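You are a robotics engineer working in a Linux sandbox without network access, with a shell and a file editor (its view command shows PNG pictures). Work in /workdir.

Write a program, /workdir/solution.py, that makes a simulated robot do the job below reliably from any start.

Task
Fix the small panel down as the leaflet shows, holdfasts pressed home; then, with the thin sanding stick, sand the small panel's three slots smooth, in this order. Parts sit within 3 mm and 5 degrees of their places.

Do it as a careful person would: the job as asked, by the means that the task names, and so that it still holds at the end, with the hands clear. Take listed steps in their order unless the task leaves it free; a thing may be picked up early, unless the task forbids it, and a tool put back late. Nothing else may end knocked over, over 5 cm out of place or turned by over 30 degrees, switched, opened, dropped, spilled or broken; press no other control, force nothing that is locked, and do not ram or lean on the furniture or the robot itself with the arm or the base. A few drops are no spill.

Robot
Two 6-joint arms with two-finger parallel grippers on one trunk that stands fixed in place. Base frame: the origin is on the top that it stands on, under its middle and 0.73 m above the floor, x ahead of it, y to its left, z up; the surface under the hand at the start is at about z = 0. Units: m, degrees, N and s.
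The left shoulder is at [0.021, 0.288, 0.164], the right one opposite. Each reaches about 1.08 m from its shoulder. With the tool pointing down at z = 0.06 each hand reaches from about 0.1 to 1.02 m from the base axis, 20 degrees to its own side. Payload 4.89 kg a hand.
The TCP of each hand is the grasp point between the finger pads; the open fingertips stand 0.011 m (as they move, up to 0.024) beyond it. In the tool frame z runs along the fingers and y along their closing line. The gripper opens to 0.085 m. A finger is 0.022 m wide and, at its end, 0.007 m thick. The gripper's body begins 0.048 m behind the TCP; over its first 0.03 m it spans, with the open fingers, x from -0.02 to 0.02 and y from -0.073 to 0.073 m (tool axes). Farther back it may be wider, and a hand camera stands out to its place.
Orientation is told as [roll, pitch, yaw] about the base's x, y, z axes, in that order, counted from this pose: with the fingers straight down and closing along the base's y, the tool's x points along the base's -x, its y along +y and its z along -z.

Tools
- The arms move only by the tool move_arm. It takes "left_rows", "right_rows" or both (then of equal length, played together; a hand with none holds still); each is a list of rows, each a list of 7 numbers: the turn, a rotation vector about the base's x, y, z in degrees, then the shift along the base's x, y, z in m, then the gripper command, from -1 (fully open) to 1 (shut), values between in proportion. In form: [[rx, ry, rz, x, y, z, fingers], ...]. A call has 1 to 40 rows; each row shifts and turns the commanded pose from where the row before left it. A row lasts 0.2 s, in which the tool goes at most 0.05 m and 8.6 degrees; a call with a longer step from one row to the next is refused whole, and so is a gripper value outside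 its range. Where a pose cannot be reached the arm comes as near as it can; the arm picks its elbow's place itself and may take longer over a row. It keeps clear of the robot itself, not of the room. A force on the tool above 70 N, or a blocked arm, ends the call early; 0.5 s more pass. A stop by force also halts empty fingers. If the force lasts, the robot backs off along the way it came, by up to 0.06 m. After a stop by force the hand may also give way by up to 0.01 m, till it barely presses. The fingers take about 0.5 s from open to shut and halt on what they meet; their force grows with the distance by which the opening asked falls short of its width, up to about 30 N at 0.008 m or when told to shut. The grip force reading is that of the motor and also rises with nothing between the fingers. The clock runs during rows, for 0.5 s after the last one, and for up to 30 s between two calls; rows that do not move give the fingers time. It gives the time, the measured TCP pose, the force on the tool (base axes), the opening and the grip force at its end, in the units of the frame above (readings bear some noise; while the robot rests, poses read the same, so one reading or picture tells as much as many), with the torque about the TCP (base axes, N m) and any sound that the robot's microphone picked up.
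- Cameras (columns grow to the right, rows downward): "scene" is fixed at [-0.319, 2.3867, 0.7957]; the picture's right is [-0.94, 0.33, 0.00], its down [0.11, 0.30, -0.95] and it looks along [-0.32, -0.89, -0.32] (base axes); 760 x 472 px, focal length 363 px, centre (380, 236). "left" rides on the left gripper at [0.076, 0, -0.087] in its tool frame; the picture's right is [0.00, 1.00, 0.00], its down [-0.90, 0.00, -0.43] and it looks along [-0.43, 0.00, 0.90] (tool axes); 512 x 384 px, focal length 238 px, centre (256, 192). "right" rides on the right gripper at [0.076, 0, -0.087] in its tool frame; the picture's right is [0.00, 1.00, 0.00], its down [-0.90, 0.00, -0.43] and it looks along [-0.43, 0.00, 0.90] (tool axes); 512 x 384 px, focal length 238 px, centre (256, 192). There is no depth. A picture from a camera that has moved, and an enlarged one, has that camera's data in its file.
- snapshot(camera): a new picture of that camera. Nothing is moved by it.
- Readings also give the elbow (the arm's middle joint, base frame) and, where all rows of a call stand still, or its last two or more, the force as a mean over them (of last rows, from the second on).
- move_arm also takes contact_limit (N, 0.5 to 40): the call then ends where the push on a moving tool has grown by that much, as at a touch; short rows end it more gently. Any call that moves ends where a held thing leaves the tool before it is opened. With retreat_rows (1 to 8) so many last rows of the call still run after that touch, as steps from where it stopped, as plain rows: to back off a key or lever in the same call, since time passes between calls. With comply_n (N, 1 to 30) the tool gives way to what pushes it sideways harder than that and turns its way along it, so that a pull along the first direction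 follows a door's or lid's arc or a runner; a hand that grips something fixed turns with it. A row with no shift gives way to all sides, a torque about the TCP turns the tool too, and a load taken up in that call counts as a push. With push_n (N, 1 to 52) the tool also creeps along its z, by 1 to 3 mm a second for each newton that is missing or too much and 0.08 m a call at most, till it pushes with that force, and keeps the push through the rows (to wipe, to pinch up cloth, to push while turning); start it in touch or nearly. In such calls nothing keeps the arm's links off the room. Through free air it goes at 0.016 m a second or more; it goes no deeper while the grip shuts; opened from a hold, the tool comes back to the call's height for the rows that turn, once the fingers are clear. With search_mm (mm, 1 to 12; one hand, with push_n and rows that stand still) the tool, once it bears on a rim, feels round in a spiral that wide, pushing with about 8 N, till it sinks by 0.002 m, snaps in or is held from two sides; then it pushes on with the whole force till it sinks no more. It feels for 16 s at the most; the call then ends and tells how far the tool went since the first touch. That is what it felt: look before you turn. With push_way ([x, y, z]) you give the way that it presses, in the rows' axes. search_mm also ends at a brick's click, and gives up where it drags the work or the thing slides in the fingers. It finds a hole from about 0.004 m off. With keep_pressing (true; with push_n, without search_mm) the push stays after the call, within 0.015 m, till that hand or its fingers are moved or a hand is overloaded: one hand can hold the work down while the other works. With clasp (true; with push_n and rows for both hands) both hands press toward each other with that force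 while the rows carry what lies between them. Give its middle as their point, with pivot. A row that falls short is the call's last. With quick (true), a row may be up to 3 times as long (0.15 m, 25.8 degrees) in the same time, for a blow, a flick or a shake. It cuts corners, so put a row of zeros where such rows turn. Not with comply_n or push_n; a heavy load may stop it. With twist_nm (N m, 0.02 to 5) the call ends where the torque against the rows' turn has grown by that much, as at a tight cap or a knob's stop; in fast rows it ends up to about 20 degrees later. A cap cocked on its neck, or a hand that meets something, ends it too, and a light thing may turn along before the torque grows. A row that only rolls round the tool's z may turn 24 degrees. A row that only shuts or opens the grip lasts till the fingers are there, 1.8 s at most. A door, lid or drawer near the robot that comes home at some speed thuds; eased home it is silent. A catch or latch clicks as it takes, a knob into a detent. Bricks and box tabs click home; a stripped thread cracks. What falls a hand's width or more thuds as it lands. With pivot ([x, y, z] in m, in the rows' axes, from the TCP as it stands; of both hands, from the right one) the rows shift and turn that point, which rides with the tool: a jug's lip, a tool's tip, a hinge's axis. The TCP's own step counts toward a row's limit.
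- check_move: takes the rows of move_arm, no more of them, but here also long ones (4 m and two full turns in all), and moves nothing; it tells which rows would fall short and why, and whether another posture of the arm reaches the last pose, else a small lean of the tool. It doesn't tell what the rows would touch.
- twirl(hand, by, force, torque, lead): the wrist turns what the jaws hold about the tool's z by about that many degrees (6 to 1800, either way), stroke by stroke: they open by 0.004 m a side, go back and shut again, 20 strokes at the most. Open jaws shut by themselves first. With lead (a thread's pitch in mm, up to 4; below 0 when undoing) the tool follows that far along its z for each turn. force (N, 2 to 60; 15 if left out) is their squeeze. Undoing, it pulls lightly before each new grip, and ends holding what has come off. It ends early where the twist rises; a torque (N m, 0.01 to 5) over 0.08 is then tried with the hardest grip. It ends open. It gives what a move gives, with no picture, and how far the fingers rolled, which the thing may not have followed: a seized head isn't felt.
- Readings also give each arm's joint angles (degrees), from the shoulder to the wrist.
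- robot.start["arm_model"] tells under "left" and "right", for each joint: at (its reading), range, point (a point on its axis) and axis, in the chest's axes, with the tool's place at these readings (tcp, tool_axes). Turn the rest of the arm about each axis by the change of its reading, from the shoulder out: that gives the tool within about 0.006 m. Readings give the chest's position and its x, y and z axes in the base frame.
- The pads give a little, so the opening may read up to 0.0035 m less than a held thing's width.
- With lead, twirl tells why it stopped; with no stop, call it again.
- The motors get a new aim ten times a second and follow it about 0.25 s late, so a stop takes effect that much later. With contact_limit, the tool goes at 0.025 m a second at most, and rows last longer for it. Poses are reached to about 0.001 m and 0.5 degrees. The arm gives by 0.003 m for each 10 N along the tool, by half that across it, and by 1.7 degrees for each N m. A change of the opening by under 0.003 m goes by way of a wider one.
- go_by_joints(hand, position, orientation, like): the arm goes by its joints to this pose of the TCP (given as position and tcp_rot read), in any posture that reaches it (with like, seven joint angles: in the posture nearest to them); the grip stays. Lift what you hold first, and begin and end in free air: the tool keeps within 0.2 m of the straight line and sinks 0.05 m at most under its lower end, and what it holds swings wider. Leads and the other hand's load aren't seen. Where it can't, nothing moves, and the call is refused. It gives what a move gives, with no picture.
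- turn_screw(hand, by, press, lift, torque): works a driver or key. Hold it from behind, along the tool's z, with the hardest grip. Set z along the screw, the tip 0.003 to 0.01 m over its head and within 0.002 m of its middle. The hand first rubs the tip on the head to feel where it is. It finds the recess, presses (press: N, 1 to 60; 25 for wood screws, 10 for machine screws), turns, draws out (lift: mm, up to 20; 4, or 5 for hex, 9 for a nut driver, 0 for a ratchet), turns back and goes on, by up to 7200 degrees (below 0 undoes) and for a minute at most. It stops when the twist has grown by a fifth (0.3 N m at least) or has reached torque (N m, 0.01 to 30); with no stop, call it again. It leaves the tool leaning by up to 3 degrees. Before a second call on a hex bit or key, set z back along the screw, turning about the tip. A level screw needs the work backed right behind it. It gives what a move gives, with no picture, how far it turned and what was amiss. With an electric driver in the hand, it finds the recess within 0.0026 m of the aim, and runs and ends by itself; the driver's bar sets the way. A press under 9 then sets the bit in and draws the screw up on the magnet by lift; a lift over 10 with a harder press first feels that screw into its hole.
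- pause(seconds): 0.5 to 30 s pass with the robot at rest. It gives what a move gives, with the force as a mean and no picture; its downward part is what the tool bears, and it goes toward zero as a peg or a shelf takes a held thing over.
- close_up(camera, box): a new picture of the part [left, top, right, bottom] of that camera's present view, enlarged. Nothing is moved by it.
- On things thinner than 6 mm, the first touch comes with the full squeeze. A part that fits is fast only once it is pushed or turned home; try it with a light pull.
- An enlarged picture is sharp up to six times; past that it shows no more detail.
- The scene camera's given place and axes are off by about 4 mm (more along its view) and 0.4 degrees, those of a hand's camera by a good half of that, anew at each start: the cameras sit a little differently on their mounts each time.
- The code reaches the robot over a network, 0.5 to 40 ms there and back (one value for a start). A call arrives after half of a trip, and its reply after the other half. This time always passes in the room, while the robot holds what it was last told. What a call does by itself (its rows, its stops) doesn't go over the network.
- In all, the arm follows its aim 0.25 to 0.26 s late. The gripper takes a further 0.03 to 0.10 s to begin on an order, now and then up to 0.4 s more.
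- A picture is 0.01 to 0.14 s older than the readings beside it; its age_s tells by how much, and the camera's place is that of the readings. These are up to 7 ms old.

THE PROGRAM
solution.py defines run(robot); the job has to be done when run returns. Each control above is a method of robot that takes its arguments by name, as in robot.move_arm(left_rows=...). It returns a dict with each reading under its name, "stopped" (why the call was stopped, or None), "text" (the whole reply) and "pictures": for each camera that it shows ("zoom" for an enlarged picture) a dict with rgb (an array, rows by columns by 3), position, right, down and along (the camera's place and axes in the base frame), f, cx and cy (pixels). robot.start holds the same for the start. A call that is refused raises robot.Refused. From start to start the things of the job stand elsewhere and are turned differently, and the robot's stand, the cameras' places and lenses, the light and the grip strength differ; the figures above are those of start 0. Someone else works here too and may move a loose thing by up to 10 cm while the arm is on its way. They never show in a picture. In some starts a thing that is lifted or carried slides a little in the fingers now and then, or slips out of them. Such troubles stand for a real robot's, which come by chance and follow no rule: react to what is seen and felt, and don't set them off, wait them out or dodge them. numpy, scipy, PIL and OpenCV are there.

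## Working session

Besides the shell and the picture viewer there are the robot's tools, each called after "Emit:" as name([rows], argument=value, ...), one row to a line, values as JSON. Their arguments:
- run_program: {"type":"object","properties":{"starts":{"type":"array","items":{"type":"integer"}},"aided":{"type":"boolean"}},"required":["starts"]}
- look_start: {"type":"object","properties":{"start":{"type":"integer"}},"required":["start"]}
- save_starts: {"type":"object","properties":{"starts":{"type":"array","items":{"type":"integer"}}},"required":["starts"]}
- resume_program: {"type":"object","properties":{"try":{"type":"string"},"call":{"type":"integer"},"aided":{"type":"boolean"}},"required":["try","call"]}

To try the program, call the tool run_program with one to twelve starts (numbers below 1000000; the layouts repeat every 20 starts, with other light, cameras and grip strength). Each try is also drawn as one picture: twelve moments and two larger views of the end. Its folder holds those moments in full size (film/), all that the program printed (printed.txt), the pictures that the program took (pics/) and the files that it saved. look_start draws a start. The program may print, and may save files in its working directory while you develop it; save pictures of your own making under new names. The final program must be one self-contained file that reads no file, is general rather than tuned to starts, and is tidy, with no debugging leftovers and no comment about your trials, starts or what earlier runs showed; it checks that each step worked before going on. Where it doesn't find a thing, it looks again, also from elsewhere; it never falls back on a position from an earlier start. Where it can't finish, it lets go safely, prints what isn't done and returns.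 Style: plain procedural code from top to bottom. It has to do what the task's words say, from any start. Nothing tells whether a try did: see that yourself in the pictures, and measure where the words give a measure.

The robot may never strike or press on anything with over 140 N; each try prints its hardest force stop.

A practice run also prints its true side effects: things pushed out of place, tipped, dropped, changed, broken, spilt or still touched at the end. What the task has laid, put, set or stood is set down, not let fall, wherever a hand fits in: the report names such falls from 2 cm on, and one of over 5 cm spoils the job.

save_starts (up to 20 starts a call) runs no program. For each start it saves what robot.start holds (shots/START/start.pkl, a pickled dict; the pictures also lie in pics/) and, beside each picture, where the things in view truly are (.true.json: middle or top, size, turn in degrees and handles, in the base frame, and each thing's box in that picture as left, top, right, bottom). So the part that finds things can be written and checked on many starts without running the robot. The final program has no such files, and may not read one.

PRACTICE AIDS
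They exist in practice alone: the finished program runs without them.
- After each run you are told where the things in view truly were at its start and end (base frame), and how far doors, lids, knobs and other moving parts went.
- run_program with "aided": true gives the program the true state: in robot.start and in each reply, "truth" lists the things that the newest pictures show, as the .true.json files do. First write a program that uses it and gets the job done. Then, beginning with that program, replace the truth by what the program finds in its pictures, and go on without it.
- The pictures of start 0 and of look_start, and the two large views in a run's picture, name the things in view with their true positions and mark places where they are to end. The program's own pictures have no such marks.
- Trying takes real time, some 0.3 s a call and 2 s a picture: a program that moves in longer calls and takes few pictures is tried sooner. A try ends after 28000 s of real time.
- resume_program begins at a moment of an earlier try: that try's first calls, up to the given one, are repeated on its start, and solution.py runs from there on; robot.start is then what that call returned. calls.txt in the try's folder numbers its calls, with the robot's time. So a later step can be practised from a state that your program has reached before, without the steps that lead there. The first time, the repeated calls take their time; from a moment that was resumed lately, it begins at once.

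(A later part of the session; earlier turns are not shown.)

```bash
cd /workdir; cat src/1_shapes.py src/2_arm.py
```

```text
"""Fix the small panel down on the base board as the leaflet shows, then sand its three slots.

Poses are 4 x 4 matrices in the base frame; lengths are in metres, angles in degrees.
"""
import itertools
from contextlib import suppress

import cv2
import numpy as np
from scipy.ndimage import gaussian_filter, gaussian_filter1d, map_coordinates, maximum_filter, uniform_filter1d
from scipy.optimize import least_squares
from scipy.spatial import ConvexHull
from scipy.spatial.transform import Rotation

HANDS = ("left", "right")
SIDE = {"left": 1, "right": -1}
OTHER = {"left": "right", "right": "left"}
S = {}  # what the program knows: robot, newest readings, camera mounts, things, loads


# ---------------------------------------------------------------- poses

def shift(x=0.0, y=0.0, z=0.0):
    pose = np.eye(4)
    pose[:3, 3] = x, y, z
    return pose


def turn(x=0.0, y=0.0, z=0.0):
    """Pose for a rotation vector in degrees."""
    pose = np.eye(4)
    pose[:3, :3] = Rotation.from_rotvec([x, y, z], degrees=True).as_matrix()
    return pose


def inverse(pose):
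    return np.linalg.inv(pose)


def apply(pose, points):
    return np.asarray(points, float) @ pose[:3, :3].T + pose[:3, 3]


def unit(vector):
    return np.asarray(vector, float) / np.linalg.norm(vector)


def heading(pose):
    return np.degrees(np.arctan2(pose[1, 0], pose[0, 0]))


def difference(a, b):
    """Rotation vector and shift, in base axes, that lead from pose a to pose b."""
    return Rotation.from_matrix(b[:3, :3] @ a[:3, :3].T).as_rotvec(degrees=True), b[:3, 3] - a[:3, 3]


def apart(a, b):
    """Distance and angle between two poses."""
    angle, way = difference(a, b)
    return np.linalg.norm(way), np.linalg.norm(angle)


DOWN = turn(y=180)  # fingers straight down, closing along y
GOLDEN_ANGLE = np.pi * (3 - np.sqrt(5))  # in radians; steps of it spread points evenly round a centre


# ---------------------------------------------------------------- shapes, as lists of convex parts

def box(xs, ys, zs):
    return np.array(list(itertools.product(xs, ys, zs)), float)


def rod(start, end, radius, end_radius=None):
    start, end = np.array(start, float), np.array(end, float)
    along = unit(end - start)
    across = unit(np.cross(along, [0, 1, 0]))
    angles = np.arange(16)[:, None] * np.pi / 8
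    ring = np.cos(angles) * across + np.sin(angles) * np.cross(along, across)
    return np.vstack([start + radius * ring, end + (end_radius or radius) * ring])


# The board's frame lies in its top, x pointing away from the robot. Blocks and panel have their
# origin in the middle of their underside; a holdfast and the stick at their lower tip.
BOARD_HEIGHT, BLOCK_HEIGHT, PANEL_HEIGHT, STAND_HEIGHT = 0.025, 0.05, 0.02, 0.05
PINS = [(x, y) for x in (-0.07, 0.03) for y in (-0.109, 0.109)]
SCREWS = [(x, y) for x in (-0.105, 0.105) for y in (-0.155, 0.155)]
HOLES = [(0.0818, -0.099), (0.0818, 0.099)]
WORK_X = -0.02
SLOTS, SLOT_HALF_WIDTH, SLOT_HALF_LENGTH = (-0.066, 0.0, 0.066), 0.011, 0.0425
SHANK_LENGTH, SHANK_RADIUS, PAD_HEIGHT = 0.123, 0.0065, 0.091
HOOK = np.array([(0, 0, 0.1135), (-0.016, 0, 0.115), (-0.031, 0, 0.1095), (-0.04, 0, 0.098)])
BALANCE = {"holdfast": 0.072, "stick": 0.108}  # they balance about this far from their tips
STICK_LENGTH, PAPER_LENGTH, PAPER_RADIUS = 0.2, 0.09, 0.0067
STAND_HOLES = [(-0.075, 0.012), (0.0, 0.012), (0.07, 0.012)]

PARTS = {
    "board": [box((-0.12, 0.12), (-0.17, 0.17), (-BOARD_HEIGHT, 0))]
             + [rod((x, y, 0), (x, y, 0.02), 0.006) for x, y in PINS],
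    "block": [box((-0.08, 0.08), (-0.028, 0.028), (0, BLOCK_HEIGHT)),
              np.vstack([box((-0.042, 0.042), (0.012, 0.028), (BLOCK_HEIGHT, 0.059)),
                         box((-0.039, 0.039), (0.0155, 0.0245), (0.064,))])],
    "panel": [box((s * 0.0425, s * 0.0805), (-0.135, 0.135), (0, PANEL_HEIGHT)) for s in (-1, 1)]
             + [box((s * 0.0495, s * 0.0735), (-0.159, 0.159), (0.005, 0.015)) for s in (-1, 1)]
             + [box((-0.0425, 0.0425), (y - 0.022, y + 0.022), (0, PANEL_HEIGHT))
                for y in (-0.099, -0.033, 0.033, 0.099)],
    "holdfast": [np.vstack([rod((0, 0, 0), (0, 0, 0.004), 0.0045, SHANK_RADIUS),
                            rod((0, 0, 0.12), (0, 0, SHANK_LENGTH), SHANK_RADIUS, 0.0045)]),
                 *[rod(start, end, 0.005) for start, end in zip(HOOK, HOOK[1:])],
                 box((-0.053, -0.029), (-0.01, 0.01), (PAD_HEIGHT, PAD_HEIGHT + 0.005))],
    "stick": [box((-0.009, 0.009), (-0.0075, 0.0075), (PAPER_LENGTH, STICK_LENGTH)),
              rod((0, 0, 0), (0, 0, PAPER_LENGTH), PAPER_RADIUS)],
    "stand": [box((-0.1, 0.1), (-0.045, 0.045), (0, STAND_HEIGHT))],
    "leaflet": [np.vstack([box((-0.0965, 0.0965), (-0.21, 0.21), (0,)), box((0.057,), (-0.21, 0.21), (0.265,))])],
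}
FACES = {kind: [np.unique(ConvexHull(part).equations.round(6), axis=0) for part in parts]
         for kind, parts in PARTS.items()}


def kind_of(name):
    return name.split()[0]


def depth_outside(kind, points):
    """How far points, in a thing's own frame, lie outside it."""
    return np.min([(points @ faces[:, :3].T + faces[:, 3]).max(-1) for faces in FACES[kind]], axis=0)


def skin(kind):
    """Points spread over a thing's surface, and some in its core."""
    corners = np.vstack(PARTS[kind])
    axes = [np.linspace(a, b, int((b - a) / 0.012) + 2) for a, b in zip(corners.min(0), corners.max(0))]
    grid = box(*axes)
    shanks = [np.linspace(part[:16].mean(0), part[-16:].mean(0), 12) for part in PARTS[kind] if len(part) >= 32]
    return np.vstack([corners, grid[abs(depth_outside(kind, grid)) < 0.002], [part.mean(0) for part in PARTS[kind]]] + shanks)


def top_face(pose):
    """The turn about a block's length, in quarters, that names its uppermost face: 0 if it stands upright."""
    return max((0, 90, 180, 270), key=lambda angle: (pose @ turn(x=angle))[2, 2])


SKIN = {kind: skin(kind) for kind in PARTS}


# ---------------------------------------------------------------- the robot's own shape

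OPEN = 0.085
WALL_X = 0.745
CAMERA_AT = np.array([0.076, 0.0, -0.087])


def fingertip(width):
    """How far the fingertips stand beyond the TCP at this opening."""
    return np.sqrt(0.0575 ** 2 - (width / 2 - 0.0055) ** 2) - 0.033


def chain(start, end, radius, count):
    return np.column_stack([np.linspace(start, end, count), np.full(count, radius)])


def balls_at(points):
    return np.column_stack([points, np.zeros(len(points))])


def gripper_balls(width):
    """Balls (x, y, z, radius) that fill the gripper, in the tool frame."""
    tip, half = fingertip(width), width / 2
    balls = [chain((0, 0, -0.115), (0, 0, -0.19), 0.04, 4), chain((0, -0.015, -0.071), (0, 0.015, -0.071), 0.023, 3),
             [[-0.042, 0, -0.102, 0.025], [0.081, 0, -0.098, 0.021], [0.052, 0, -0.115, 0.012]]]
    for s in (-1, 1):
        pad = s * (half + 0.004)
        balls += [chain((x, pad, tip - 0.004), (x, pad, tip - 0.034), 0.004, 6) for x in (-0.007, 0, 0.007)]
        balls += [chain((0, s * (half + 0.007), tip - 0.012), (0, s * (half + 0.007), tip - 0.034), 0.007, 3),
                  chain((0, s * (half + 0.016), tip - 0.05), (0, s * (0.046 + half / 4), -0.078), 0.017, 4),
                  chain((0, s * (half + 0.008), tip - 0.055), (0, s * 0.013, -0.078), 0.018, 3)]
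    return np.vstack(balls)


def arm_plane(hand, position, along):
    """Wrist centre, the arm's forward and inward directions and the axis of its second wrist joint."""
    wrist = position - 0.242 * along
    out = (wrist - S["shoulder"][hand])[:2]
    bearing = np.arctan2(out[1], out[0]) + SIDE[hand] * np.arcsin(0.134 / max(np.linalg.norm(out), 0.135))
    forward = np.array([np.cos(bearing), np.sin(bearing), 0])
    inward = SIDE[hand] * np.array([np.sin(bearing), -np.cos(bearing), 0])
    return wrist, forward, inward, SIDE[hand] * unit(np.cross(inward, along))


def wrist_roll(hand, pose):
    """The last joint's angle at this tool pose."""
    axis = arm_plane(hand, pose[:3, 3], pose[:3, 2])[3]
    return SIDE[hand] * np.degrees(np.arctan2(-axis @ pose[:3, 1], -axis @ pose[:3, 0]))


def pose_with_roll(hand, position, along, roll):
    axis = arm_plane(hand, position, along)[3]
    pose = shift(*position)
    pose[:3, :3] = np.column_stack([-axis, np.cross(axis, along), along])
    return pose @ turn(z=-SIDE[hand] * roll)


def arm_balls(hand, pose, width):
    """Balls that fill the hand and forearm, balls that fill the rest, and whether the joints allow the pose."""
    along, shoulder = pose[:3, 2], S["shoulder"][hand]
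    wrist, forward, inward, axis = arm_plane(hand, pose[:3, 3], along)
    second = wrist - 0.1 * axis
    first = second - 0.127 * inward
    out, up = (first - shoulder) @ forward, first[2] - shoulder[2]
    bend = np.arccos(np.clip((out ** 2 + up ** 2 - 0.425 ** 2 - 0.392 ** 2) / (2 * 0.425 * 0.392), -1, 1))
    lean = np.arctan2(out, up) - np.arctan2(0.392 * np.sin(bend), 0.425 + 0.392 * np.cos(bend))
    elbow = shoulder + 0.425 * (np.sin(lean) * forward + [0, 0, np.cos(lean)])
    nod = np.degrees(lean + bend + np.arctan2(axis[2], axis @ forward))
    allowed = (15 < np.degrees(bend) < 157 and -60 < nod < 265 and abs(along @ inward) < 0.94
               and abs(wrist_roll(hand, pose)) < 173 and np.linalg.norm((wrist - shoulder)[:2]) > 0.17)
    gripper = gripper_balls(width)
    gripper[:, :3] = apply(pose, gripper[:, :3])
    outer = np.vstack([gripper, chain(wrist + 0.03 * along, wrist - 0.03 * along, 0.044, 3),
                       chain(second - 0.025 * axis, wrist, 0.043, 5), chain(first - 0.02 * inward, second, 0.044, 6),
                       chain(first, elbow, 0.042, 12)])
    cap = [[*(shoulder + 0.19 * inward + 0.04 * (np.cos(a) * forward + [0, 0, np.sin(a)])), 0.026] for a in np.arange(10) * np.pi / 5]
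    inner = np.vstack([chain(shoulder * [1, 1, 0], shoulder, 0.07, 4), cap,
                       chain(shoulder, shoulder + 0.16 * inward, 0.064, 5),
                       chain(shoulder + 0.138 * inward, elbow + 0.138 * inward, 0.052, 11),
                       chain(elbow, elbow + 0.16 * inward, 0.06, 5)])
    return outer, inner, allowed


MAST = chain((0, 0, 0), (-0.04, 0, 0.9), 0.05, 20)


def gap(balls, others):
    return (np.linalg.norm(balls[:, None, :3] - others[:, :3], axis=2) - balls[:, 3:] - others[:, 3]).min()


def room_around(balls, ignore):
    """The least distance from these balls to the things on the bench and to the wall."""
    room = WALL_X - (balls[:, 0] + balls[:, 3]).max()
    for name, pose in S["things"].items():
        near = balls[np.linalg.norm(balls[:, :3] - pose[:3, 3], axis=1) < 0.45]
        if name not in ignore and len(near):
            room = min(room, (depth_outside(kind_of(name), apply(inverse(pose), near[:, :3])) - near[:, 3]).min())
    return room


def robot_balls(hand):
    return np.vstack(arm_balls(hand, tool_pose(hand), grip_width(hand))[:2])


def clearance(hand, pose, width, ignore=(), load=None, other=None):
    """The least distance that an arm and its load (name, pose in the hand) would keep from everything.
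    The places of fingers and load are known better than the arm's, so their distances count for more."""
    outer, inner, allowed = arm_balls(hand, pose, width)
    if not allowed:
        return -1.0
    other = robot_balls(OTHER[hand]) if other is None else other
    fingers, bulky = outer[outer[:, 3] < 0.01], outer[outer[:, 3] > 0.01]
    room = min(3 * room_around(fingers, ignore), room_around(bulky, ignore), (bulky[:, 2] - bulky[:, 3]).min(),
               0.006 + 8 * (fingers[:, 2] - fingers[:, 3]).min(),
               gap(bulky[:-6], inner) - 0.01, gap(bulky, MAST), gap(np.vstack([bulky, inner]), other) - 0.01)
    if load:
        points = balls_at(apply(pose @ load[1], SKIN[kind_of(load[0])]))
        room = min(room, 2 * room_around(points, ignore), 2 * points[:, 2].min(),
                   gap(points[::3], np.vstack([inner, MAST, other[other[:, 3] > 0.01]])) - 0.01)
    return room


# ---------------------------------------------------------------- moving

class Trouble(Exception):
    """A step did not go as it should."""


def call(control, **arguments):
    try:
        reply = getattr(S["robot"], control)(**arguments)
    except S["robot"].Refused as why:
        raise Trouble(f"the robot refused a call: {why}")
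    if "left_position" in reply:
        S["now"] = reply
    return reply


def tool_pose(hand):
    pose = shift(*S["now"][hand + "_position"])
    pose[:3, :3] = Rotation.from_euler("xyz", S["now"][hand + "_tcp_rot"], degrees=True).as_matrix()
    return pose @ DOWN


def load_pose(hand):
    return tool_pose(hand) @ S["load"][hand][1]


def grip_width(hand):
    return S["now"][hand + "_grip_width"]


def force(hand):
    return np.array(S["now"][hand + "_contact_force"])


def rows_through(hand, start, poses):
    fingers = 1 - S["opening"][hand] / (OPEN / 2)
    return [[*map(float, np.concatenate(difference(a, b))), fingers] for a, b in zip([start] + poses, poses)]


def play(hand, poses, rest=0, **options):
    """Takes the tool through these poses, one row each, then rests for some rows."""
    rows = rows_through(hand, tool_pose(hand), poses + poses[-1:] * rest)
    for first in range(0, len(rows), 40):
        reply = call("move_arm", **{hand + "_rows": rows[first:first + 40]}, **options)
        log("   ", hand, len(rows), options, tool_pose(hand)[:3, 3], "F", force(hand), "w", grip_width(hand), [line for line in reply["text"].split("\n") if not line.startswith(("clock", "left", "right", "chest"))] or "")
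        if reply["stopped"]:
            break
    return reply


def line(start, goal, step=0.02):
    """Poses along the straight way from start to goal."""
    angle, way = difference(start, goal)
    count = int(max(np.linalg.norm(way) / step, np.linalg.norm(angle) / 5)) + 1
    return [shift(*(start[:3, 3] + way * t)) @ turn(*(angle * t)) @ shift(*-start[:3, 3]) @ start
            for t in np.arange(1, count + 1) / count]


def sweep(hand, start, goal):
    """Poses along the straight way from start to goal, with the wrist turning within its range."""
    rolls = wrist_roll(hand, start), wrist_roll(hand, goal)
    count = int(max(np.divide(apart(start, goal), (0.035, 7.5)).max(), abs(rolls[0] - rolls[1]) / 7.5)) + 1
    while count < 200:
        poses = [pose_with_roll(hand, (1 - t) * start[:3, 3] + t * goal[:3, 3],
                                unit((1 - t) * start[:3, 2] + t * goal[:3, 2]), (1 - t) * rolls[0] + t * rolls[1])
                 for t in np.arange(1, count + 1) / count]
        excess = max(np.divide(apart(a, b), (0.035, 7.5)).max() for a, b in zip([start] + poses, poses))
        if excess <= 1:
            return poses
        count = int(count * excess) + 1
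    return None


def set_opening(hand, width):
    S["opening"][hand] = width
    play(hand, [tool_pose(hand)], rest=3)
    return grip_width(hand)


def settle(hand, goal, tolerance=0.0005):
    """A short straight move, corrected until the readings agree with the goal."""
    for _ in range(4):
        reply = play(hand, line(tool_pose(hand), goal), rest=2)
        if reply["stopped"] or np.less(apart(tool_pose(hand), goal), (tolerance, 0.25)).all():
            break
    return reply


def raised(pose, height):
    return shift(z=max(height - pose[2, 3], 0)) @ pose


def way_out(pose, is_free):
    """A pose close by that can be reached from this one, and from which the hand can rise."""
    for distance, rise, bearing in [(0, 0, 0), *itertools.product((0.04, 0.08, 0.13), (0.03, 0.005), (0, 1, -1, 2, -2, 4))]:
        out = shift(distance * np.cos(bearing * np.pi / 4), distance * np.sin(bearing * np.pi / 4), rise) @ pose
        if is_free(line(pose, out) + line(out, raised(out, 0.24), 0.03)):
            return out
    return pose


def routes(hand, start, goal, is_free):
    """Ways from start to goal, the low and direct ones first."""
    roll = (wrist_roll(hand, start) + wrist_roll(hand, goal)) / 2
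    middle = (start[1, 3] + goal[1, 3]) / 2
    first, last = way_out(start, is_free), way_out(goal, is_free)
    for via in (None, (0.34, middle), (0.42, middle), (0.38, start[1, 3]), (0.36, 0.3 * SIDE[hand]), (0.25, 0.0)):
        for height in (0, 0.1, 0.13, 0.16, 0.19, 0.22, 0.25, 0.28, 0.31, 0.35, 0.41):
            if 0 < height <= min(start[2, 3], goal[2, 3]):
                continue
            stops = [start, first, raised(first, height), raised(last, height), last, goal]
            if via:
                place = np.array([*via, max(height, (start[2, 3] + goal[2, 3]) / 2)])
                stops.insert(3, pose_with_roll(hand, place, np.array([0, 0, -1.0]), roll))
            legs = [sweep(hand, a, b) for a, b in zip(stops, stops[1:]) if not np.allclose(a, b)]
            if None not in legs:
                yield sum(legs, []) or [goal]


def within_reach(hand, poses):
    rows = rows_through(hand, tool_pose(hand), poses[::-(len(poses) // 40 + 1)][::-1])
    return hand + " hand would fall short" not in call("check_move", **{hand + "_rows": rows})


def travel(hand, goal):
    """Takes a hand to a pose by a way that keeps clear of everything."""
    start, other = tool_pose(hand), robot_balls(OTHER[hand])

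    def room(pose):
        return clearance(hand, pose, grip_width(hand), load=S["load"][hand], other=other)

    def is_free(poses):
        """Near the two ends, the way need not be roomier than they are."""
        return all(room(pose) > min([margin] + [there - 0.003 + growth * apart(pose, end)[0] for end, there in ends]) for pose in poses)

    ends = [(end, room(end)) for end in (start, goal)]
    for margin, growth in ((0.03, 0.25), (0.015, 0.1), (0.005, 0.03)):
        for poses in routes(hand, start, goal, is_free):
            if is_free(poses) and within_reach(hand, poses):
                log("travel", hand, goal[:3, 3], "margin", margin, "rows", len(poses), "top", max(p[2, 3] for p in poses), "ends", ends[0][1], ends[1][1])
                stopped = play(hand, poses, rest=2)["stopped"]
                if stopped or not np.less(apart(tool_pose(hand), goal), (0.012, 4)).all():
                    raise Trouble(f"the {hand} hand did not get through: {stopped or 'it fell short'}")
                return
    raise Trouble(f"the {hand} hand has no free way")
```

```bash
cd /workdir; cat src/3_vision.py
```

```text
# ---------------------------------------------------------------- pictures

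# For each kind: weights on log red, green and blue that make it stand out, and its usual contrast in them.
# Only differences within one picture are used, so exposure and colour cast drop out.
TINTS = {"board": ((0, 2, -1), 0.45), "block": ((1, -1.6, 0.6), 0.11), "panel": ((1, 0, -1), 0.4),
         "holdfast": ((-1.5, 0, 0.5), 0.55), "stick": ((1, 0, -1), 0.25), "stand": ((0.5, 0.5, 0), 0.5),
         "paper": ((1, -1.6, 0.6), 0.22), "wood": ((0.5, 0.5, 0), 0.7), "leaflet": ((0, 0, 1), 0.25)}
# Dark round marks on a thing: x, y, z, radius.
MARKS = {"board": [(x, y, 0.0005, 0.0041) for x, y in SCREWS] + [(x, y, 0, 0.0077) for x, y in HOLES],
         "stand": [(x, y, STAND_HEIGHT, 0.0085) for x, y in STAND_HOLES]}


def tint_of(kind, colours):
    weights, contrast = TINTS[kind]
    return colours @ np.float32(weights) / contrast


def camera_frame(hand, raw):
    """A picture's camera pose. Its place is taken from the tool's reading, which is the truer one."""
    pose = shift(*apply(tool_pose(hand), CAMERA_AT))
    pose[:3, :3] = Rotation.from_matrix(np.column_stack([raw["right"], raw["down"], raw["along"]])).as_matrix()
    return pose


def camera_pose(picture):
    return picture["given"] @ S["mount"][picture["hand"]]


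def project(picture, points, camera=None):
    local = apply(inverse(camera_pose(picture) if camera is None else camera), points)
    return local[..., :2] / np.maximum(local[..., 2:], 0.005) * picture["f"] + picture["centre"]


def sample(image, pixels):
    pixels = np.asarray(pixels, np.float32)
    return cv2.remap(image, pixels[..., 0], pixels[..., 1], cv2.INTER_LINEAR, borderValue=0)


def pixel_rays(picture):
    """Rays of unit depth through every fourth pixel, in the camera's frame."""
    height, width = picture["log"].shape[:2]
    pixels = np.dstack(np.meshgrid(np.arange(1.5, width, 4), np.arange(1.5, height, 4)))
    return np.dstack([(pixels - picture["centre"]) / picture["f"], np.ones(pixels.shape[:2])])


def prepare(hand, raw):
    """A picture's log colours and camera, and a mask of the pixels that the robot does not fill."""
    picture = {"hand": hand, "given": camera_frame(hand, raw), "f": raw["f"], "centre": np.array([raw["cx"], raw["cy"]]) - 0.5,
               "log": np.log(cv2.GaussianBlur(raw["rgb"].astype(np.float32), (0, 0), 0.6) + 8)}
    rays = pixel_rays(picture)
    rays /= np.linalg.norm(rays, axis=2, keepdims=True)
    balls = np.vstack([robot_balls(h) for h in HANDS] + [MAST])
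    centres = apply(inverse(camera_pose(picture)), balls[:, :3])
    tangents = (centres ** 2).sum(1) - (balls[:, 3] + 0.0015) ** 2
    ahead = (tangents > 0) & (centres[:, 2] > 0.015)
    free = ~(rays @ centres[ahead].T > np.sqrt(tangents[ahead])).any(2)
    picture["free"] = cv2.resize(free.astype(np.float32), raw["rgb"].shape[1::-1])
    return picture


def look(hand, points=None):
    """A picture from a hand's camera, enlarged to the given points if there are any."""
    if points is not None:
        lens = S["lens"][hand]
        pixels = project(lens, points, tool_pose(hand) @ lens["on tool"])
        low, high = np.clip([pixels.min(0), pixels.max(0)], 0, 2 * lens["centre"])
        size = np.array([4, 3]) * int(max(((high - low + 12) / [4, 3]).max(), 22))
        if size[0] < 1.7 * lens["centre"][0]:
            corner = np.clip((low + high - size) / 2, 0, 2 * lens["centre"] - size).astype(int)
            reply = call("close_up", camera=hand, box=[*map(int, corner), *map(int, corner + size)])
            return prepare(hand, reply["pictures"]["zoom"])
    return prepare(hand, call("snapshot", camera=hand)["pictures"][hand])


def corners(name, pose, margin=0.012):
    points = np.vstack(PARTS[kind_of(name)])
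    return apply(pose, box(*zip(points.min(0) - margin, points.max(0) + margin)))


# ---------------------------------------------------------------- fitting a shape to pictures

def outline(kind, pose, picture, spacing=6.0):
    """Points of a thing's outline in a picture (in its own frame) and the outward directions in the picture."""
    points, normals, hulls = [], [], []
    for part in PARTS[kind][:1 if kind == "board" else None]:
        pixels = project(picture, apply(pose, part))
        hull = cv2.convexHull(pixels.astype(np.float32), returnPoints=False)[:, 0]
        edges = pixels[np.roll(hull, -1)] - pixels[hull]
        lengths = np.linalg.norm(edges, axis=1)
        outward = edges[:, ::-1] * [1, -1] / np.maximum(lengths, 1e-9)[:, None]
        hulls.append((outward, (outward * pixels[hull]).sum(1)))
        ends = np.cumsum(lengths)
        places = np.linspace(0, ends[-1], int(min(ends[-1] / spacing, 250)) + 1, endpoint=False) + 0.5
        edge = np.searchsorted(ends, places) % len(hull)
        share = 1 - (ends[edge] - places)[:, None] / np.maximum(lengths[edge, None], 1e-9)
        points.append((1 - share) * part[hull[edge]] + share * part[np.roll(hull, -1)[edge]])
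        normals.append(outward[edge])
    points, normals = np.vstack(points), np.vstack(normals)
    beyond = project(picture, apply(pose, points)) + 3 * normals
    bare = np.all([(beyond @ outward.T - offsets).max(1) > 1 for outward, offsets in hulls], axis=0) & (kind != "stand")
    points, normals = [points[bare]], [normals[bare]]
    angles = np.arange(16) * np.pi / 8
    filled = kind == "stand" and not S["stick taken"]  # the stick stands in the first hole
    for x, y, z, radius in MARKS.get(kind, ())[filled:]:
        points.append(np.column_stack([x + radius * np.cos(angles), y + radius * np.sin(angles), np.full(16, z)]))
        pixels = project(picture, apply(pose, points[-1]))
        inward = (np.roll(pixels, 1, axis=0) - np.roll(pixels, -1, axis=0))[:, ::-1] * [-1, 1]
        normals.append(inward / np.linalg.norm(inward, axis=1, keepdims=True))
    return np.vstack(points), np.vstack(normals)


def first_hit(name, points, eye):
    """The share of the way from the eye to each point at which another thing is met; 1 where none is."""
    shares = np.ones(len(points))
    loads = [(S["load"][hand][0], load_pose(hand)) for hand in HANDS if S["load"][hand]]
    for other, pose in [*S["things"].items(), *loads]:
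        if other != name and kind_of(other) != "holdfast":
            for faces in FACES[kind_of(other)]:
                near, far = (apply(inverse(pose), p) @ faces[:, :3].T + faces[:, 3] + 0.002 for p in (eye, points))
                cut = near / (near - far + 1e-12)
                enters, leaves = np.where(far < near, cut, 0).max(1), np.where(far > near, cut, 1).min(1)
                shares = np.where(enters < leaves, np.minimum(shares, enters), shares)
    return shares


def hidden(name, points, eye):
    return first_hit(name, points, eye) < 0.99


def find_edges(name, pose, picture, reach):
    """Looks across the expected outline for the thing's edge. Gives the outline points that are in view,
    their directions, the edge pixels, whether each is a clear edge, and metres per pixel."""
    kind = kind_of(name)
    points, normals = outline(kind, pose, picture)
    world = apply(pose, points)
    pixels, scale = project(picture, world), apply(inverse(camera_pose(picture)), world)[:, 2] / picture["f"]
    if not len(points):
        return points, normals, pixels, np.zeros(0, bool), scale
    seen = (sample(picture["free"], pixels[:, None] + [[-4], [0], [4]] * normals[:, None]).min(1) > 0.99) & (scale > 0)
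    seen &= ~hidden(name, world, camera_pose(picture)[:3, 3])
    points, normals, pixels, scale = points[seen], normals[seen], pixels[seen], scale[seen]
    if not len(points):
        return points, normals, pixels, np.zeros(0, bool), scale
    span = np.clip(reach / scale, 2.0, 40.0)[:, None]
    steps = np.arange(-int(span.max()) - 4, int(span.max()) + 4.1, 0.5)
    across = pixels[:, None] + steps[:, None] * normals[:, None]
    colours = np.mean([sample(picture["log"], across + side * normals[:, None, ::-1] * [1, -1]) for side in (-1.2, 0, 1.2)], 0)
    outwards = -gaussian_filter1d(colours, 3.0, axis=1, order=1) * 8
    fall = tint_of(kind, outwards)
    if kind == "stick":  # its bare wood is paler than the panel, and stands out from the board only by its shadow
        wood = np.maximum(abs(fall), tint_of("wood", outwards))
        fall = np.where(points[:, 2:] < PAPER_LENGTH + 0.0005, tint_of("paper", outwards), wood)
    sharp = np.linalg.norm(gaussian_filter1d(np.exp(colours), 1.6, axis=1, order=1), axis=2)
    usable = (abs(steps) <= span) & (sample(picture["free"], across) > 0.99)
    merit = np.clip(fall, 0, 0.6) * sharp * usable
    peak = np.clip((merit * (1.3 - abs(steps) / span)).argmax(1), 1, len(steps) - 2)
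    rows = np.arange(len(points))
    before, top, after = (sharp[rows, peak + k] for k in (-1, 0, 1))
    offset = steps[peak] + np.clip(0.25 * (after - before) / np.maximum(2 * top - before - after, 1e-6), -0.5, 0.5)
    return points, normals, pixels + offset[:, None] * normals, (fall[rows, peak] > 0.25) & (merit[rows, peak] > 0), scale


def nudge(numbers):
    return shift(*numbers[3:6]) @ turn(*numbers[:3])


def fit(name, pose, pictures, give, reach=0.008, pivot=None, calibrate=False):
    """Moves a pose until the thing's outline lies on the edges in the pictures. give tells how freely it may
    turn about and shift along the axes of pivot. Returns the pose and the share of the outline that agrees."""
    pivot = shift(*corners(name, pose).mean(0)) if pivot is None else pivot
    start, mounts = inverse(pivot) @ pose, dict(S["mount"])
    give = np.concatenate([give] + [[0.5] * 3 + [0.004] * 3] * (2 * calibrate) + [[0.3]])  # last: blur, in pixels
    numbers = np.zeros(len(give))

    def misses(scaled):
        moved = pivot @ nudge(scaled * give) @ start
        errors = [scaled * 0.6]
        for picture, (points, normals, edges, clear, _) in zip(pictures, found):
            camera = picture["given"] @ mounts[picture["hand"]]
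            if calibrate:
                camera = camera @ nudge((scaled * give)[6 + 6 * HANDS.index(picture["hand"]):])
            miss = ((project(picture, apply(moved, points[clear]), camera) - edges[clear]) * normals[clear]).sum(1)
            miss += scaled[-1] * give[-1]
            errors.append(np.sign(miss) * np.sqrt(np.log1p((miss / softness) ** 2)) * softness)
        return np.concatenate(errors)

    for share, softness in ((1.0, 4.0), (0.6, 2.0), (0.3, 1.0), (0.15, 0.6)):
        found = [find_edges(name, pose, picture, reach * share) for picture in pictures]
        numbers = least_squares(misses, numbers, max_nfev=12).x
        pose = pivot @ nudge(numbers * give) @ start
        for k, hand in enumerate(HANDS[:2 * calibrate]):
            S["mount"][hand] = mounts[hand] @ nudge((numbers * give)[6 + 6 * k:])
    return pose, agreement(name, pose, pictures)


# How far outside its outline a thing's edge is seen, and within what. Shade makes dark things look wider, light ones narrower.
EDGE_TOLERANCE = {"holdfast": (0.00075, 0.00175), "stick": (-0.00075, 0.00175), "leaflet": (0, 0.005)}


def agreement(name, pose, pictures):
    """The share of a thing's outline, as far as it is in view, that lies on clear edges.
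    A holdfast's hook counts as much as its shank, and the stick's paper as much as its handle."""
    kind, good, places = kind_of(name), [], []
    offset, tolerance = EDGE_TOLERANCE.get(kind, (0, 0.001))
    for picture in pictures:
        points, normals, edges, clear, scale = find_edges(name, pose, picture, 2 * tolerance + 0.0005)
        miss = ((edges - project(picture, apply(pose, points))) * normals).sum(1) * scale
        good.append(clear & (abs(miss - offset) < np.maximum(1.2 * scale, tolerance)))
        places.append(points)
    good, places = np.concatenate(good), np.vstack(places)
    telling = places[:, 0] < -0.01 if kind == "holdfast" else places[:, 2] < PAPER_LENGTH
    if kind in BALANCE and min(telling.sum(), (~telling).sum()) > 8:
        return np.sqrt(good[telling].mean() * good[~telling].sum() / ((~telling).sum() + 4))
    return good.sum() / (len(good) + 8)


def lip_outward(pose, pictures):
    """Of a block's two upright poses, the one whose lip lies on the sharper edges, and whether they clearly show a lip."""
    rim = np.vstack([np.linspace((-0.036, 0.012, 0.05), (0.036, 0.012, 0.05), 12),
                     np.linspace((-0.036, 0.0155, 0.064), (0.036, 0.0155, 0.064), 12)]
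                    + [np.linspace((x, 0.014, 0.056), (x, 0.021, 0.056), 6) for x in (-0.042, 0.042)])
    choices, scores, total = (pose, pose @ turn(z=180)), np.zeros(2), 0.0
    for picture in pictures:
        sight = unit(camera_pose(picture)[:3, 3] - pose[:3, 3])
        pixels = np.array([project(picture, apply(choice, rim)) for choice in choices])
        slopes = cv2.dilate(np.linalg.norm(np.gradient(picture["log"][..., 0]), axis=0), np.ones((3, 3)))
        weights = (sample(picture["free"], pixels).min(0) > 0.99) * (1 - (sight @ pose[:3, 1]) ** 2) ** 12
        scores += np.minimum(sample(slopes, pixels) / 0.15, 1) @ weights
        total += weights.sum()
    return choices[scores.argmax()], np.ptp(scores) > 0.42 * total


ON_BENCH = (0.01, 0.01, 10, 0.02, 0.02, 0.00001)
ANY_WAY = (8, 8, 10, 0.02, 0.02, 0.008)


def upright(pose, within=3.0):
    return pose[2, 2] > np.cos(np.radians(within))


def freedom(kind, pose):
    """How a thing may differ from a pose: a thing that stands flat can only slide and turn."""
    if kind == "stick" and upright(pose):
        return 1, 1, 3, 0.003, 0.003, 0.0005
    return ON_BENCH if kind != "holdfast" and upright(pose, 0.5) else ANY_WAY


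# ---------------------------------------------------------------- searching the bench

CELL = 0.003
MAP_X, MAP_Y, MAP_Z = np.arange(-0.09, 0.81, CELL), np.arange(-0.99, 0.75, CELL), np.arange(0.007, 0.23, 0.006)


def on_our_bench():
    return abs(MAP_Y - S["things"]["board"][1, 3]) < 0.64


def plan_view(kind, pictures, height):
    """How the kind's tint stands out on a level plane, averaged over the pictures that see each place."""
    places = np.dstack([*np.meshgrid(MAP_X, MAP_Y, indexing="ij"), np.full((len(MAP_X), len(MAP_Y)), height)])
    total, count = np.zeros(places.shape[:2], np.float32), np.zeros(places.shape[:2], np.float32)
    for picture in pictures:
        pixels = project(picture, places)
        sight = places - camera_pose(picture)[:3, 3]
        weight = (sample(picture["free"], pixels) > 0.99) * (sight[..., 2] ** 2 / (sight ** 2).sum(2)) ** 6
        tint = tint_of(kind, picture["log"])
        tint -= np.median(tint[picture["free"] > 0.99])
        total += weight * sample(tint if kind == "stand" else np.maximum(tint, 0), pixels)
        count += weight
    return np.where(count > 0.003, total / np.maximum(count, 1e-6), np.nan).astype(np.float32)


def probes(kind):
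    """Pairs of places just inside and just outside the outline of a thing that stands flat, seen from above."""
    if kind == "leaflet":
        return [((-0.087, y), (-0.106, y)) for y in np.linspace(-0.2, 0.2, 24)]
    above = {"hand": "left", "given": shift(z=10) @ turn(x=180) @ inverse(S["mount"]["left"]), "f": 1e4, "centre": np.zeros(2)}
    points, normals = outline(kind, np.eye(4), above, 14 if kind == "block" else 30)
    inner = 0.005 if kind == "stand" else 0.006
    return [(point - inner * normal, point + 0.008 * normal) for point, normal in zip(points[:, :2], normals * [1, -1])]


def search_level(kind, pictures, level, height, headings, count):
    """The likeliest poses of a thing that stands flat at some level, with its outline at the given height."""
    view, margin = plan_view(kind, pictures, height), 75
    padded = np.pad(view, margin, constant_values=np.nan)
    best, best_heading = np.zeros(view.shape, np.float32), np.zeros(view.shape)
    pairs = np.array(probes(kind))
    for angle in headings:
        score = np.zeros(view.shape, np.float32)
        for pair in np.rint(pairs @ turn(z=angle)[:2, :2].T / CELL).astype(int) + margin:
            inside, outside = (padded[i:i + view.shape[0], j:j + view.shape[1]] for i, j in pair)
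            score += np.fmax(np.minimum(inside - outside, 1), -0.1)
        best_heading[score > best] = angle
        best = np.maximum(best, score)
    if kind not in ("board", "leaflet"):
        best *= on_our_bench()
    poses, gap_x, gap_y = [], 8, 25 if kind == "leaflet" else 8
    for _ in range(14):
        i, j = np.unravel_index(best.argmax(), best.shape)
        poses.append(shift(MAP_X[i], MAP_Y[j], level) @ turn(z=best_heading[i, j]))
        best[max(i - gap_x, 0):i + gap_x + 1, max(j - gap_y, 0):j + gap_y + 1] = 0
    return [pose for pose in poses if not taken(kind, pose, 0.018)][:count]


# Parts of things that look like streaks themselves: the slots and the leaflet's print.
STREAKY = {"panel": [box((-0.046, 0.046), (y - 0.014, y + 0.014), (PANEL_HEIGHT,)) for y in SLOTS], "leaflet": PARTS["leaflet"]}


def streak_volume(tint, pictures):
    """For a stack of level planes: how well the pictures agree that a thin streak of this tint passes through each place."""
    total, count = np.zeros((2, len(MAP_X), len(MAP_Y), len(MAP_Z)), np.float32)
    floor = np.dstack([*np.meshgrid(MAP_X, MAP_Y, indexing="ij"), np.zeros(total.shape[:2])])
    for picture in pictures:
        camera, size = camera_pose(picture), picture["free"].shape[::-1]
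        width = 21 if tint == "wood" else 15
        streaks = np.minimum(cv2.morphologyEx(tint_of(tint, picture["log"]), cv2.MORPH_TOPHAT, np.ones((width, width))), 1)
        rays = pixel_rays(picture)
        depth = first_hit("", apply(camera, rays.reshape(-1, 3)), camera[:3, 3]).reshape(rays.shape[:2])
        depth = cv2.resize(depth.astype(np.float32), size) * (picture["free"] > 0.99)
        for name, pose in S["things"].items():
            for part in STREAKY.get(kind_of(name), ()) if tint != "paper" or name != "panel" else ():
                cv2.fillConvexPoly(depth, cv2.convexHull(project(picture, apply(pose, part)).clip(-9999, 9999).astype(np.int32)), 0)
        local = apply(inverse(camera), floor).astype(np.float32)
        for level, height in enumerate(MAP_Z):
            places = local + np.float32(height * camera[2, :3])
            pixels = places[..., :2] * (picture["f"] / np.maximum(places[..., 2:], 0.05)) + np.float32(picture["centre"])
            seen = sample(depth, pixels) > np.maximum(places[..., 2], 0.05)
            total[..., level] += seen * sample(streaks, pixels)
            count[..., level] += seen
    return gaussian_filter(total / (count + 1.5), (0.7, 0.7, 0.5), mode="nearest") * on_our_bench()[:, None]


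# The straight parts of the thin things: tint, and how far from the tip each begins and ends.
STREAKS = {"holdfast": [("holdfast", 0, SHANK_LENGTH)], "stick": [("paper", 0, PAPER_LENGTH), ("wood", PAPER_LENGTH, STICK_LENGTH)]}


def search_space(kind, pictures, tint, begins, ends):
    """The likeliest poses of a holdfast or the stick that may lie or lean in any way. First a straight part
    is sought as a streak, then which end is which and where the hook points."""
    length = ends - begins
    volume = streak_volume(tint, pictures)
    corner, cell = np.array([MAP_X[0], MAP_Y[0], MAP_Z[0]]), np.array([CELL, CELL, MAP_Z[1] - MAP_Z[0]])

    def strength(points):
        values = map_coordinates(volume, np.moveaxis((points - corner) / cell, -1, 0), order=1, mode="nearest")
        return values * (points[..., 2] < MAP_Z[-1]) - (points[..., 2] < 0)

    peaks = np.argwhere((volume == maximum_filter(volume, 5)) & (volume > 0.1))
    peaks = peaks[np.argsort(-volume[tuple(peaks.T)])] * cell + corner
    for name, pose in S["things"].items():
        peaks = peaks[depth_outside(kind_of(name), apply(inverse(pose), peaks)) > 0.002]
    rises, bearings = np.linspace(0, 1, 900), np.arange(900) * GOLDEN_ANGLE
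    ways = np.column_stack([np.sqrt(1 - rises ** 2) * np.cos(bearings), np.sqrt(1 - rises ** 2) * np.sin(bearings), rises])
    steps, streaks = np.linspace(-length, length, 41), []
    for peak in peaks[:250]:
        scores = uniform_filter1d(strength(peak + steps[:, None, None] * ways), 21, axis=0)[10:31]
        step, way = np.unravel_index(scores.argmax(), scores.shape)
        streaks.append((scores.max(), peak + steps[step + 10] * ways[way], ways[way]))
    poses, tried = [], []
    for _, middle, way in sorted(streaks, key=lambda streak: -streak[0]):
        if len(poses) < 14 and all(np.linalg.norm(middle - there) > 0.02 or abs(way @ along) < 0.96 for there, along in tried):
            tried.append((middle, way))
            for along in (way, -way):
                pose = shift(*middle - along * (begins + ends) / 2) @ turn(z=np.degrees(np.arctan2(along[1], along[0]))) @ turn(y=np.degrees(np.arccos(along[2])))
                rolls = [pose @ turn(z=angle) for angle in (range(0, 360, 10) if kind == "holdfast" else [90])]
                pose = max(rolls, key=lambda rolled: strength(apply(rolled, HOOK)).sum())
                poses += [pose] if supported(kind, pose, 0.025) and not taken(kind, pose, 0.015) else []
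    return poses


# For each kind: how many there may be, the least agreement, and the ways in which it stands flat, the usual
# one first: height of its origin, height of its outline and headings.
SOUGHT = {"board": (1, 0.5, [(BOARD_HEIGHT, BOARD_HEIGHT, range(-30, 31, 3))]),
          "leaflet": (2, 0.45, [(0, 0, range(-30, 31, 3))]),
          "stand": (1, 0.5, [(0, STAND_HEIGHT, range(0, 360, 4))]),
          "panel": (1, 0.6, [(z, z + PANEL_HEIGHT, range(0, 180, 3)) for z in (0, 0.03, 0.075)]),
          "block": (2, 0.5, [(z, z + BLOCK_HEIGHT, range(0, 180, 5)) for z in (0, 0.025, 0.04)]),
          "holdfast": (2, 0.68, []), "stick": (1, 0.55, [])}
LOOSE_KINDS = ("stand", "panel", "block", "holdfast", "stick")


def stick_home(stand):
    return stand @ shift(*STAND_HOLES[0], 0.008) @ turn(z=90)


# How the thin things lie on the bare bench: height of their axis, and their turn about it.
LYING = {"holdfast": [(SHANK_RADIUS, 83), (SHANK_RADIUS, -83)], "stick": [(0.0075, 90), (0.009, 0)]}


def lying_flat(kind, pose):
    """The poses in which a thin thing may lie on the bare bench, as far as they are close to this one."""
    along = shift(*apply(pose, (0, 0, BALANCE[kind]))[:2]) @ turn(z=heading(pose @ turn(y=-90))) @ turn(y=90) @ shift(z=-BALANCE[kind])
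    flats = [shift(z=height) @ along @ turn(z=angle) for height, angle in LYING[kind]]
    return [flat for flat in flats if abs(apply(pose, [(0, 0, 0), (0, 0, 0.12)])[:, 2] - flat[2, 3]).max() < 0.02]


def refit(name, guess, pictures):
    """Fits a thing to pictures. It is taken to lie flat unless a tilt agrees clearly better."""
    kind = kind_of(name)
    if kind == "leaflet":
        guess = fit(name, guess, pictures, ON_BENCH, 0.05)[0]
    pose, share = fit(name, guess, pictures, freedom(kind, guess), pivot=guess if kind == "stick" and upright(guess) else None)
    if kind in LYING:
        for flat, flat_share in sorted((fit(name, flat, pictures, ON_BENCH) for flat in lying_flat(kind, guess) or lying_flat(kind, pose)),
                                       key=lambda result: -result[1]):
            if flat_share > share - 0.12 and not taken(kind, flat, 0.003, name):
                return flat, flat_share
    if kind in ("block", "panel") and 0.15 < share < 0.75:
        tilted, tilted_share = fit(name, fit(name, pose, pictures, ANY_WAY, 0.016)[0], pictures, ANY_WAY)
        pose, share = (tilted, tilted_share) if tilted_share > share + 0.1 else (pose, share)
    if kind == "panel" and 0.3 < share < 0.72:  # much of its outline also agrees when it is taken to lie one slot further
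        others = [fit(name, pose @ shift(y=step), pictures, freedom(kind, pose)) for step in (SLOTS[0], SLOTS[2])]
        pose, share = max([(pose, share)] + others, key=lambda result: result[1])
    return pose, share


def fit_block(name, guess, pictures):
    """Fits a block of which it is not known which way up it is. It stands upright if its lip shows on top."""
    pose, has_lip = lip_outward(fit(name, guess, pictures, ON_BENCH)[0], pictures)
    pose, share = fit(name, pose, pictures, ON_BENCH)
    if share < 0.15 or has_lip and share > 0.66:
        return pose, share
    middle = fit(name, fit(name, pose, pictures, ANY_WAY, 0.016)[0], pictures, ANY_WAY)[0] @ shift(z=BLOCK_HEIGHT / 2)
    results = [(share + 0.2 * has_lip, pose, share)]
    for flip, roll in itertools.product((0, 180), (0, 90, 180, 270)):
        pose, share = fit(name, middle @ turn(z=flip) @ turn(x=roll) @ shift(z=-BLOCK_HEIGHT / 2), pictures, ANY_WAY)
        pose, has_lip = (pose, None) if top_face(pose) else lip_outward(pose, pictures)
        if apply(pose, SKIN["block"])[:, 2].min() > -0.004:
            results.append((share + {None: 0.03, True: 0.1, False: -0.1}[has_lip], pose, share))
    _, pose, share = max(results, key=lambda result: result[0])
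    flat, flat_share = fit(name, shift(*pose[:2, 3], BOARD_HEIGHT * (pose[2, 3] > 0.012)) @ turn(z=heading(pose)), pictures, ON_BENCH)
    return (flat, flat_share) if upright(pose, 6) and flat_share > share - 0.1 else (pose, share - 0.1)


def supported(kind, pose, slack):
    """Whether a thing lies or stands on the bench or leans on a known thing, rather than hanging in the air."""
    points = apply(pose, SKIN[kind])
    low, high = points[:, 2].min(), points[:, 2].max()
    return low > -slack and (high < 0.02 + slack or low < slack and upright(pose, 5) or room_around(balls_at(points), ()) < slack)


def taken(kind, pose, depth, ignore=None):
    """Whether a thing of this pose would stand so deep inside a known one. Pins, holdfasts and the stick may stand in holes."""
    drilled = {"block": "board", "holdfast": "board", "stick": "stand"}.get(kind) if upright(pose, 10) else None
    return any(depth_outside(kind_of(name), apply(inverse(there) @ pose, SKIN[kind])).min() < -depth
               for name, there in S["things"].items() if name not in (drilled, ignore))


def guesses(kind, pictures):
    """Batches of poses in which a thing may be, the likeliest first."""
    if kind == "stick" and "stand" in S["things"]:
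        yield [stick_home(S["things"]["stand"])]
    for way in SOUGHT[kind][2]:
        yield search_level(kind, pictures, *way, 8 if kind == "leaflet" else 4)
    for streak in STREAKS.get(kind, ()):
        yield search_space(kind, pictures, *streak)
    if kind == "holdfast":
        yield [seat @ turn(z=angle) for seat in free_seats(kind) for angle in range(0, 360, 20)]
    if kind == "stick":
        yield [work_frame() @ shift(x, y, -BLOCK_HEIGHT) for x in np.linspace(-0.036, 0.036, 9) for y in SLOTS]


def find(kind, pictures, doubt=0.0):
    """Seeks the things of a kind that aren't known yet; doubt raises the agreement asked for. Tells whether all are known then."""
    wanted, least, _ = SOUGHT[kind]
    missing = [name for name in [kind, kind + " 2"][:wanted] if name not in S["things"]]
    for batch in guesses(kind, pictures) if missing else ():
        results = [(fit_block if kind == "block" else refit)(missing[0], pose, pictures) for pose in batch]
        if kind == "stand" and not S["stick taken"]:
            results = [(pose, np.sqrt(share * refit("stick", stick_home(pose), pictures)[1])) for pose, share in results]
        for pose, share in sorted(results, key=lambda result: -result[1]):
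            # A clear match may overlap more: shapes such as the slots' round ends are only roughly known.
            slack = 0.015 if share > least + 0.15 and kind in ("stick", "panel") else 0.004
            log("  guess", kind, round(share, 2), taken(kind, pose, slack), corners(kind, pose).mean(0))
            if missing and share > least + doubt and not taken(kind, pose, slack) and (kind not in LYING or supported(kind, pose, 0.01)):
                S["things"][missing.pop(0)] = pose
        if not missing:
            break
    return not missing
```

```bash
cd /workdir; cat src/4_survey.py
```

```text
# ---------------------------------------------------------------- where things belong

def named(kind):
    return [name for name in S["things"] if kind_of(name) == kind]


def work_frame():
    """The pose of the panel when it lies on the blocks."""
    return S["things"]["board"] @ shift(WORK_X, 0, BLOCK_HEIGHT)


def seats(kind):
    """The poses in which a part belongs on the board."""
    if kind == "block":
        return [work_frame() @ turn(z=angle) @ shift(0, PINS[1][1], -BLOCK_HEIGHT) for angle in (0, 180)]
    if kind == "panel":
        return [work_frame() @ turn(z=angle) for angle in (0, 180)]
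    return [S["things"]["board"] @ shift(x, y, BLOCK_HEIGHT + PANEL_HEIGHT - PAD_HEIGHT) for x, y in HOLES]


def parts_to_be():
    """All parts as they will sit on the board."""
    return {f"{kind} to be {k}": seat for kind in ("block", "panel", "holdfast") for k, seat in enumerate(seats(kind))}


def as_if(things, function, *arguments):
    """What a function would give if these were the things on the bench."""
    known, S["things"] = S["things"], things
    try:
        return function(*arguments)
    finally:
        S["things"] = known


def in_place(name):
    kind = kind_of(name)
    if kind not in ("block", "panel", "holdfast"):
        return False
    middle = shift(*SKIN[kind].mean(0))
    return any(np.less(apart(S["things"][name] @ middle, seat @ middle), (0.003, 5)).all() for seat in seats(kind))


def loose(kind):
    return [name for name in named(kind) if not in_place(name)]


def free_seats(kind):
    filled = [S["things"][name] for name in named(kind) if in_place(name)]
    return [seat for seat in seats(kind) if all(apart(seat, pose)[0] > 0.02 for pose in filled)]


def over_board(name):
    """Whether any of a thing is on or over the board."""
    points = apply(inverse(S["things"]["board"]) @ S["things"][name], SKIN[kind_of(name)])
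    return ((abs(points[:, :2]) < PARTS["board"][0].max(0)[:2] - 0.003).all(1) & (points[:, 2] > -0.005)).any()


# ---------------------------------------------------------------- looking about

def gaze(target, distance, yaw=0.0, slant=0.0):
    """The tool pose whose camera looks at a point from a distance, clear of the fingers."""
    return (shift(*target) @ turn(z=yaw) @ turn(y=slant) @ shift(z=distance)
            @ turn(y=11) @ DOWN @ shift(*-CAMERA_AT))


def parking(hand):
    return gaze((0.34, 0.48 * SIDE[hand], 0), 0.5)


def park(hand):
    S["opening"][hand] = S["opening"][hand] if S["load"][hand] else OPEN
    if apart(tool_pose(hand), parking(hand))[0] > 0.02:
        travel(hand, parking(hand))


def view_from(hand, pose, points=None):
    park(OTHER[hand])
    travel(hand, pose)
    return look(hand, points)


# Places from above which the bench is searched: a first round, and a last for what no other has found.
FIRST_ROUND = [("left", 0.36, 0.42, 0), ("left", 0.24, 0.12, 0), ("left", 0.5, 0.08, 0), ("right", 0.45, -0.45, 0),
               ("right", 0.27, -0.33, 0), ("right", 0.19, -0.1, 0), ("right", 0.5, -0.17, 0)]
LAST_ROUND = [("right", 0.58, -0.33, 40), ("right", 0.36, -0.2, -40), ("right", 0.3, -0.55, -60), ("left", 0.17, 0.0, 0),
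              ("left", 0.38, 0.2, 40), ("left", 0.55, 0.32, -40), ("left", 0.27, 0.5, 60)]


def rounds():
    """Batches of pictures: the bench from above, the board from its sides, then the bench from other places.
    With each comes the doubt that is due while there are more pictures to be had."""
    yield [view_from(hand, gaze((x, y, 0), 0.5, yaw)) for hand, x, y, yaw in FIRST_ROUND], 0.08
    if "board" in S["things"]:
        yield [view_from(hand, gaze(work_frame()[:3, 3], 0.43, yaw, -22)) for hand in ("right", "left") for yaw in (-60, 60)], 0.05
    yield [view_from(hand, gaze((x, y, 0), 0.5, yaw)) for hand, x, y, yaw in LAST_ROUND], 0.0


def calibrate(pictures):
    """Measures the board and how both cameras sit on their mounts, from several sides."""
    board = S["things"]["board"]
    close = [view_from(hand, gaze(board[:3, 3], 0.38, yaw, slant), corners("board", board))
             for hand in ("right", "left") for yaw, slant in ((-70, -22), (0, 12), (70, -22))]
    for _ in range(2):
        board, share = fit("board", board, pictures + close, ON_BENCH, calibrate=True)
    log("board", board[:3, 3], heading(board), share, [difference(np.eye(4), S["mount"][h]) for h in HANDS])
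    if share < SOUGHT["board"][1]:
        raise Trouble("the board could not be measured")
    S["things"]["board"], S["calibrated"] = board, True


def confirm(pictures):
    """Measures the loose things anew, and forgets those that the pictures no longer show."""
    for name, known in list(S["things"].items()):
        kind = kind_of(name)
        if kind == "leaflet":
            pose, share = refit(name, known, pictures)
            log("confirm", name, round(share, 2), round(agreement(name, known, pictures), 2), apart(pose, known))
            S["things"][name] = pose if share > agreement(name, known, pictures) else known
        elif kind in LOOSE_KINDS and name not in S["fast"] and not (kind == "block" and not loose("panel") and "panel" in S["things"]):
            pose, share = refit(name, known, pictures)
            log("confirm", name, round(share, 2), apart(pose, known))
            if share < SOUGHT[kind][1] or kind == "block" and not upright(known, 20):
                del S["things"][name]
            elif not in_place(name) or apart(pose, known)[0] > 0.004:
                S["things"][name] = pose


def survey():
    """Finds everything on the bench."""
    pictures = []
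    for batch, doubt in rounds():
        pictures += batch
        if not find("board", pictures):
            continue
        find("leaflet", pictures)
        if not S["calibrated"]:
            calibrate(pictures)
            find("leaflet", pictures)
        confirm(pictures)
        if all([find(kind, pictures, doubt) for kind in LOOSE_KINDS]):
            log("things", [(n, p[:3, 3].round(4), round(heading(p), 1), round(np.degrees(np.arccos(min(p[2, 2], 1))))) for n, p in S["things"].items()])
            return
    missing = [kind for kind in ("board",) + LOOSE_KINDS if len(named(kind)) < SOUGHT[kind][0]]
    untouched = [name for name in loose("holdfast") if name not in S["laid down"]] if missing == ["holdfast"] else []
    if untouched:  # the two may lie across each other
        move_aside(untouched)
    raise Trouble("not found: " + ", ".join(missing))


def begin(robot):
    start = robot.start
    S.update({"robot": robot, "now": start, "shoulder": {}, "lens": {}, "mount": {}, "opening": {}, "load": {},
              "things": {}, "calibrated": False, "failed grips": [], "laid down": set(), "fast": set(),
              "stick taken": False, "rough": list(itertools.product(SLOTS, (-1, 1))), "inspected": False, "inspections": 0})
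    for hand in HANDS:
        raw = start["pictures"][hand]
        S["shoulder"][hand] = np.add(start["arm_model"][hand]["point"][0], start["chest position"])
        S["lens"][hand] = {"f": raw["f"], "centre": np.array([raw["cx"], raw["cy"]]),
                           "on tool": inverse(tool_pose(hand)) @ camera_frame(hand, raw)}
        S["opening"][hand], S["load"][hand], S["mount"][hand] = OPEN, None, np.eye(4)
    for hand in HANDS:
        play(hand, line(tool_pose(hand), raised(tool_pose(hand), 0.36)))


def side_views(hand):
    return [(distance, 90 * SIDE[hand] + yaw, slant) for yaw in (0, -15, 15, -35, 35, -60, 60)
            for slant in (55, 45, 35) for distance in (0.3, 0.38)]


def watch(hand, name, points, views):
    """Takes a hand to the first of the views (distance, yaw, slant) from which it sees these points of a thing freely."""
    for view in views:
        pose = gaze(np.mean(points, axis=0), *view)
        if not hidden(name, points, apply(pose, CAMERA_AT)).any() and clearance(hand, pose, OPEN) > 0.03:
            log("watch", hand, view)
            return travel(hand, pose)
    raise Trouble(f"the {hand} hand finds no place to look from")
```

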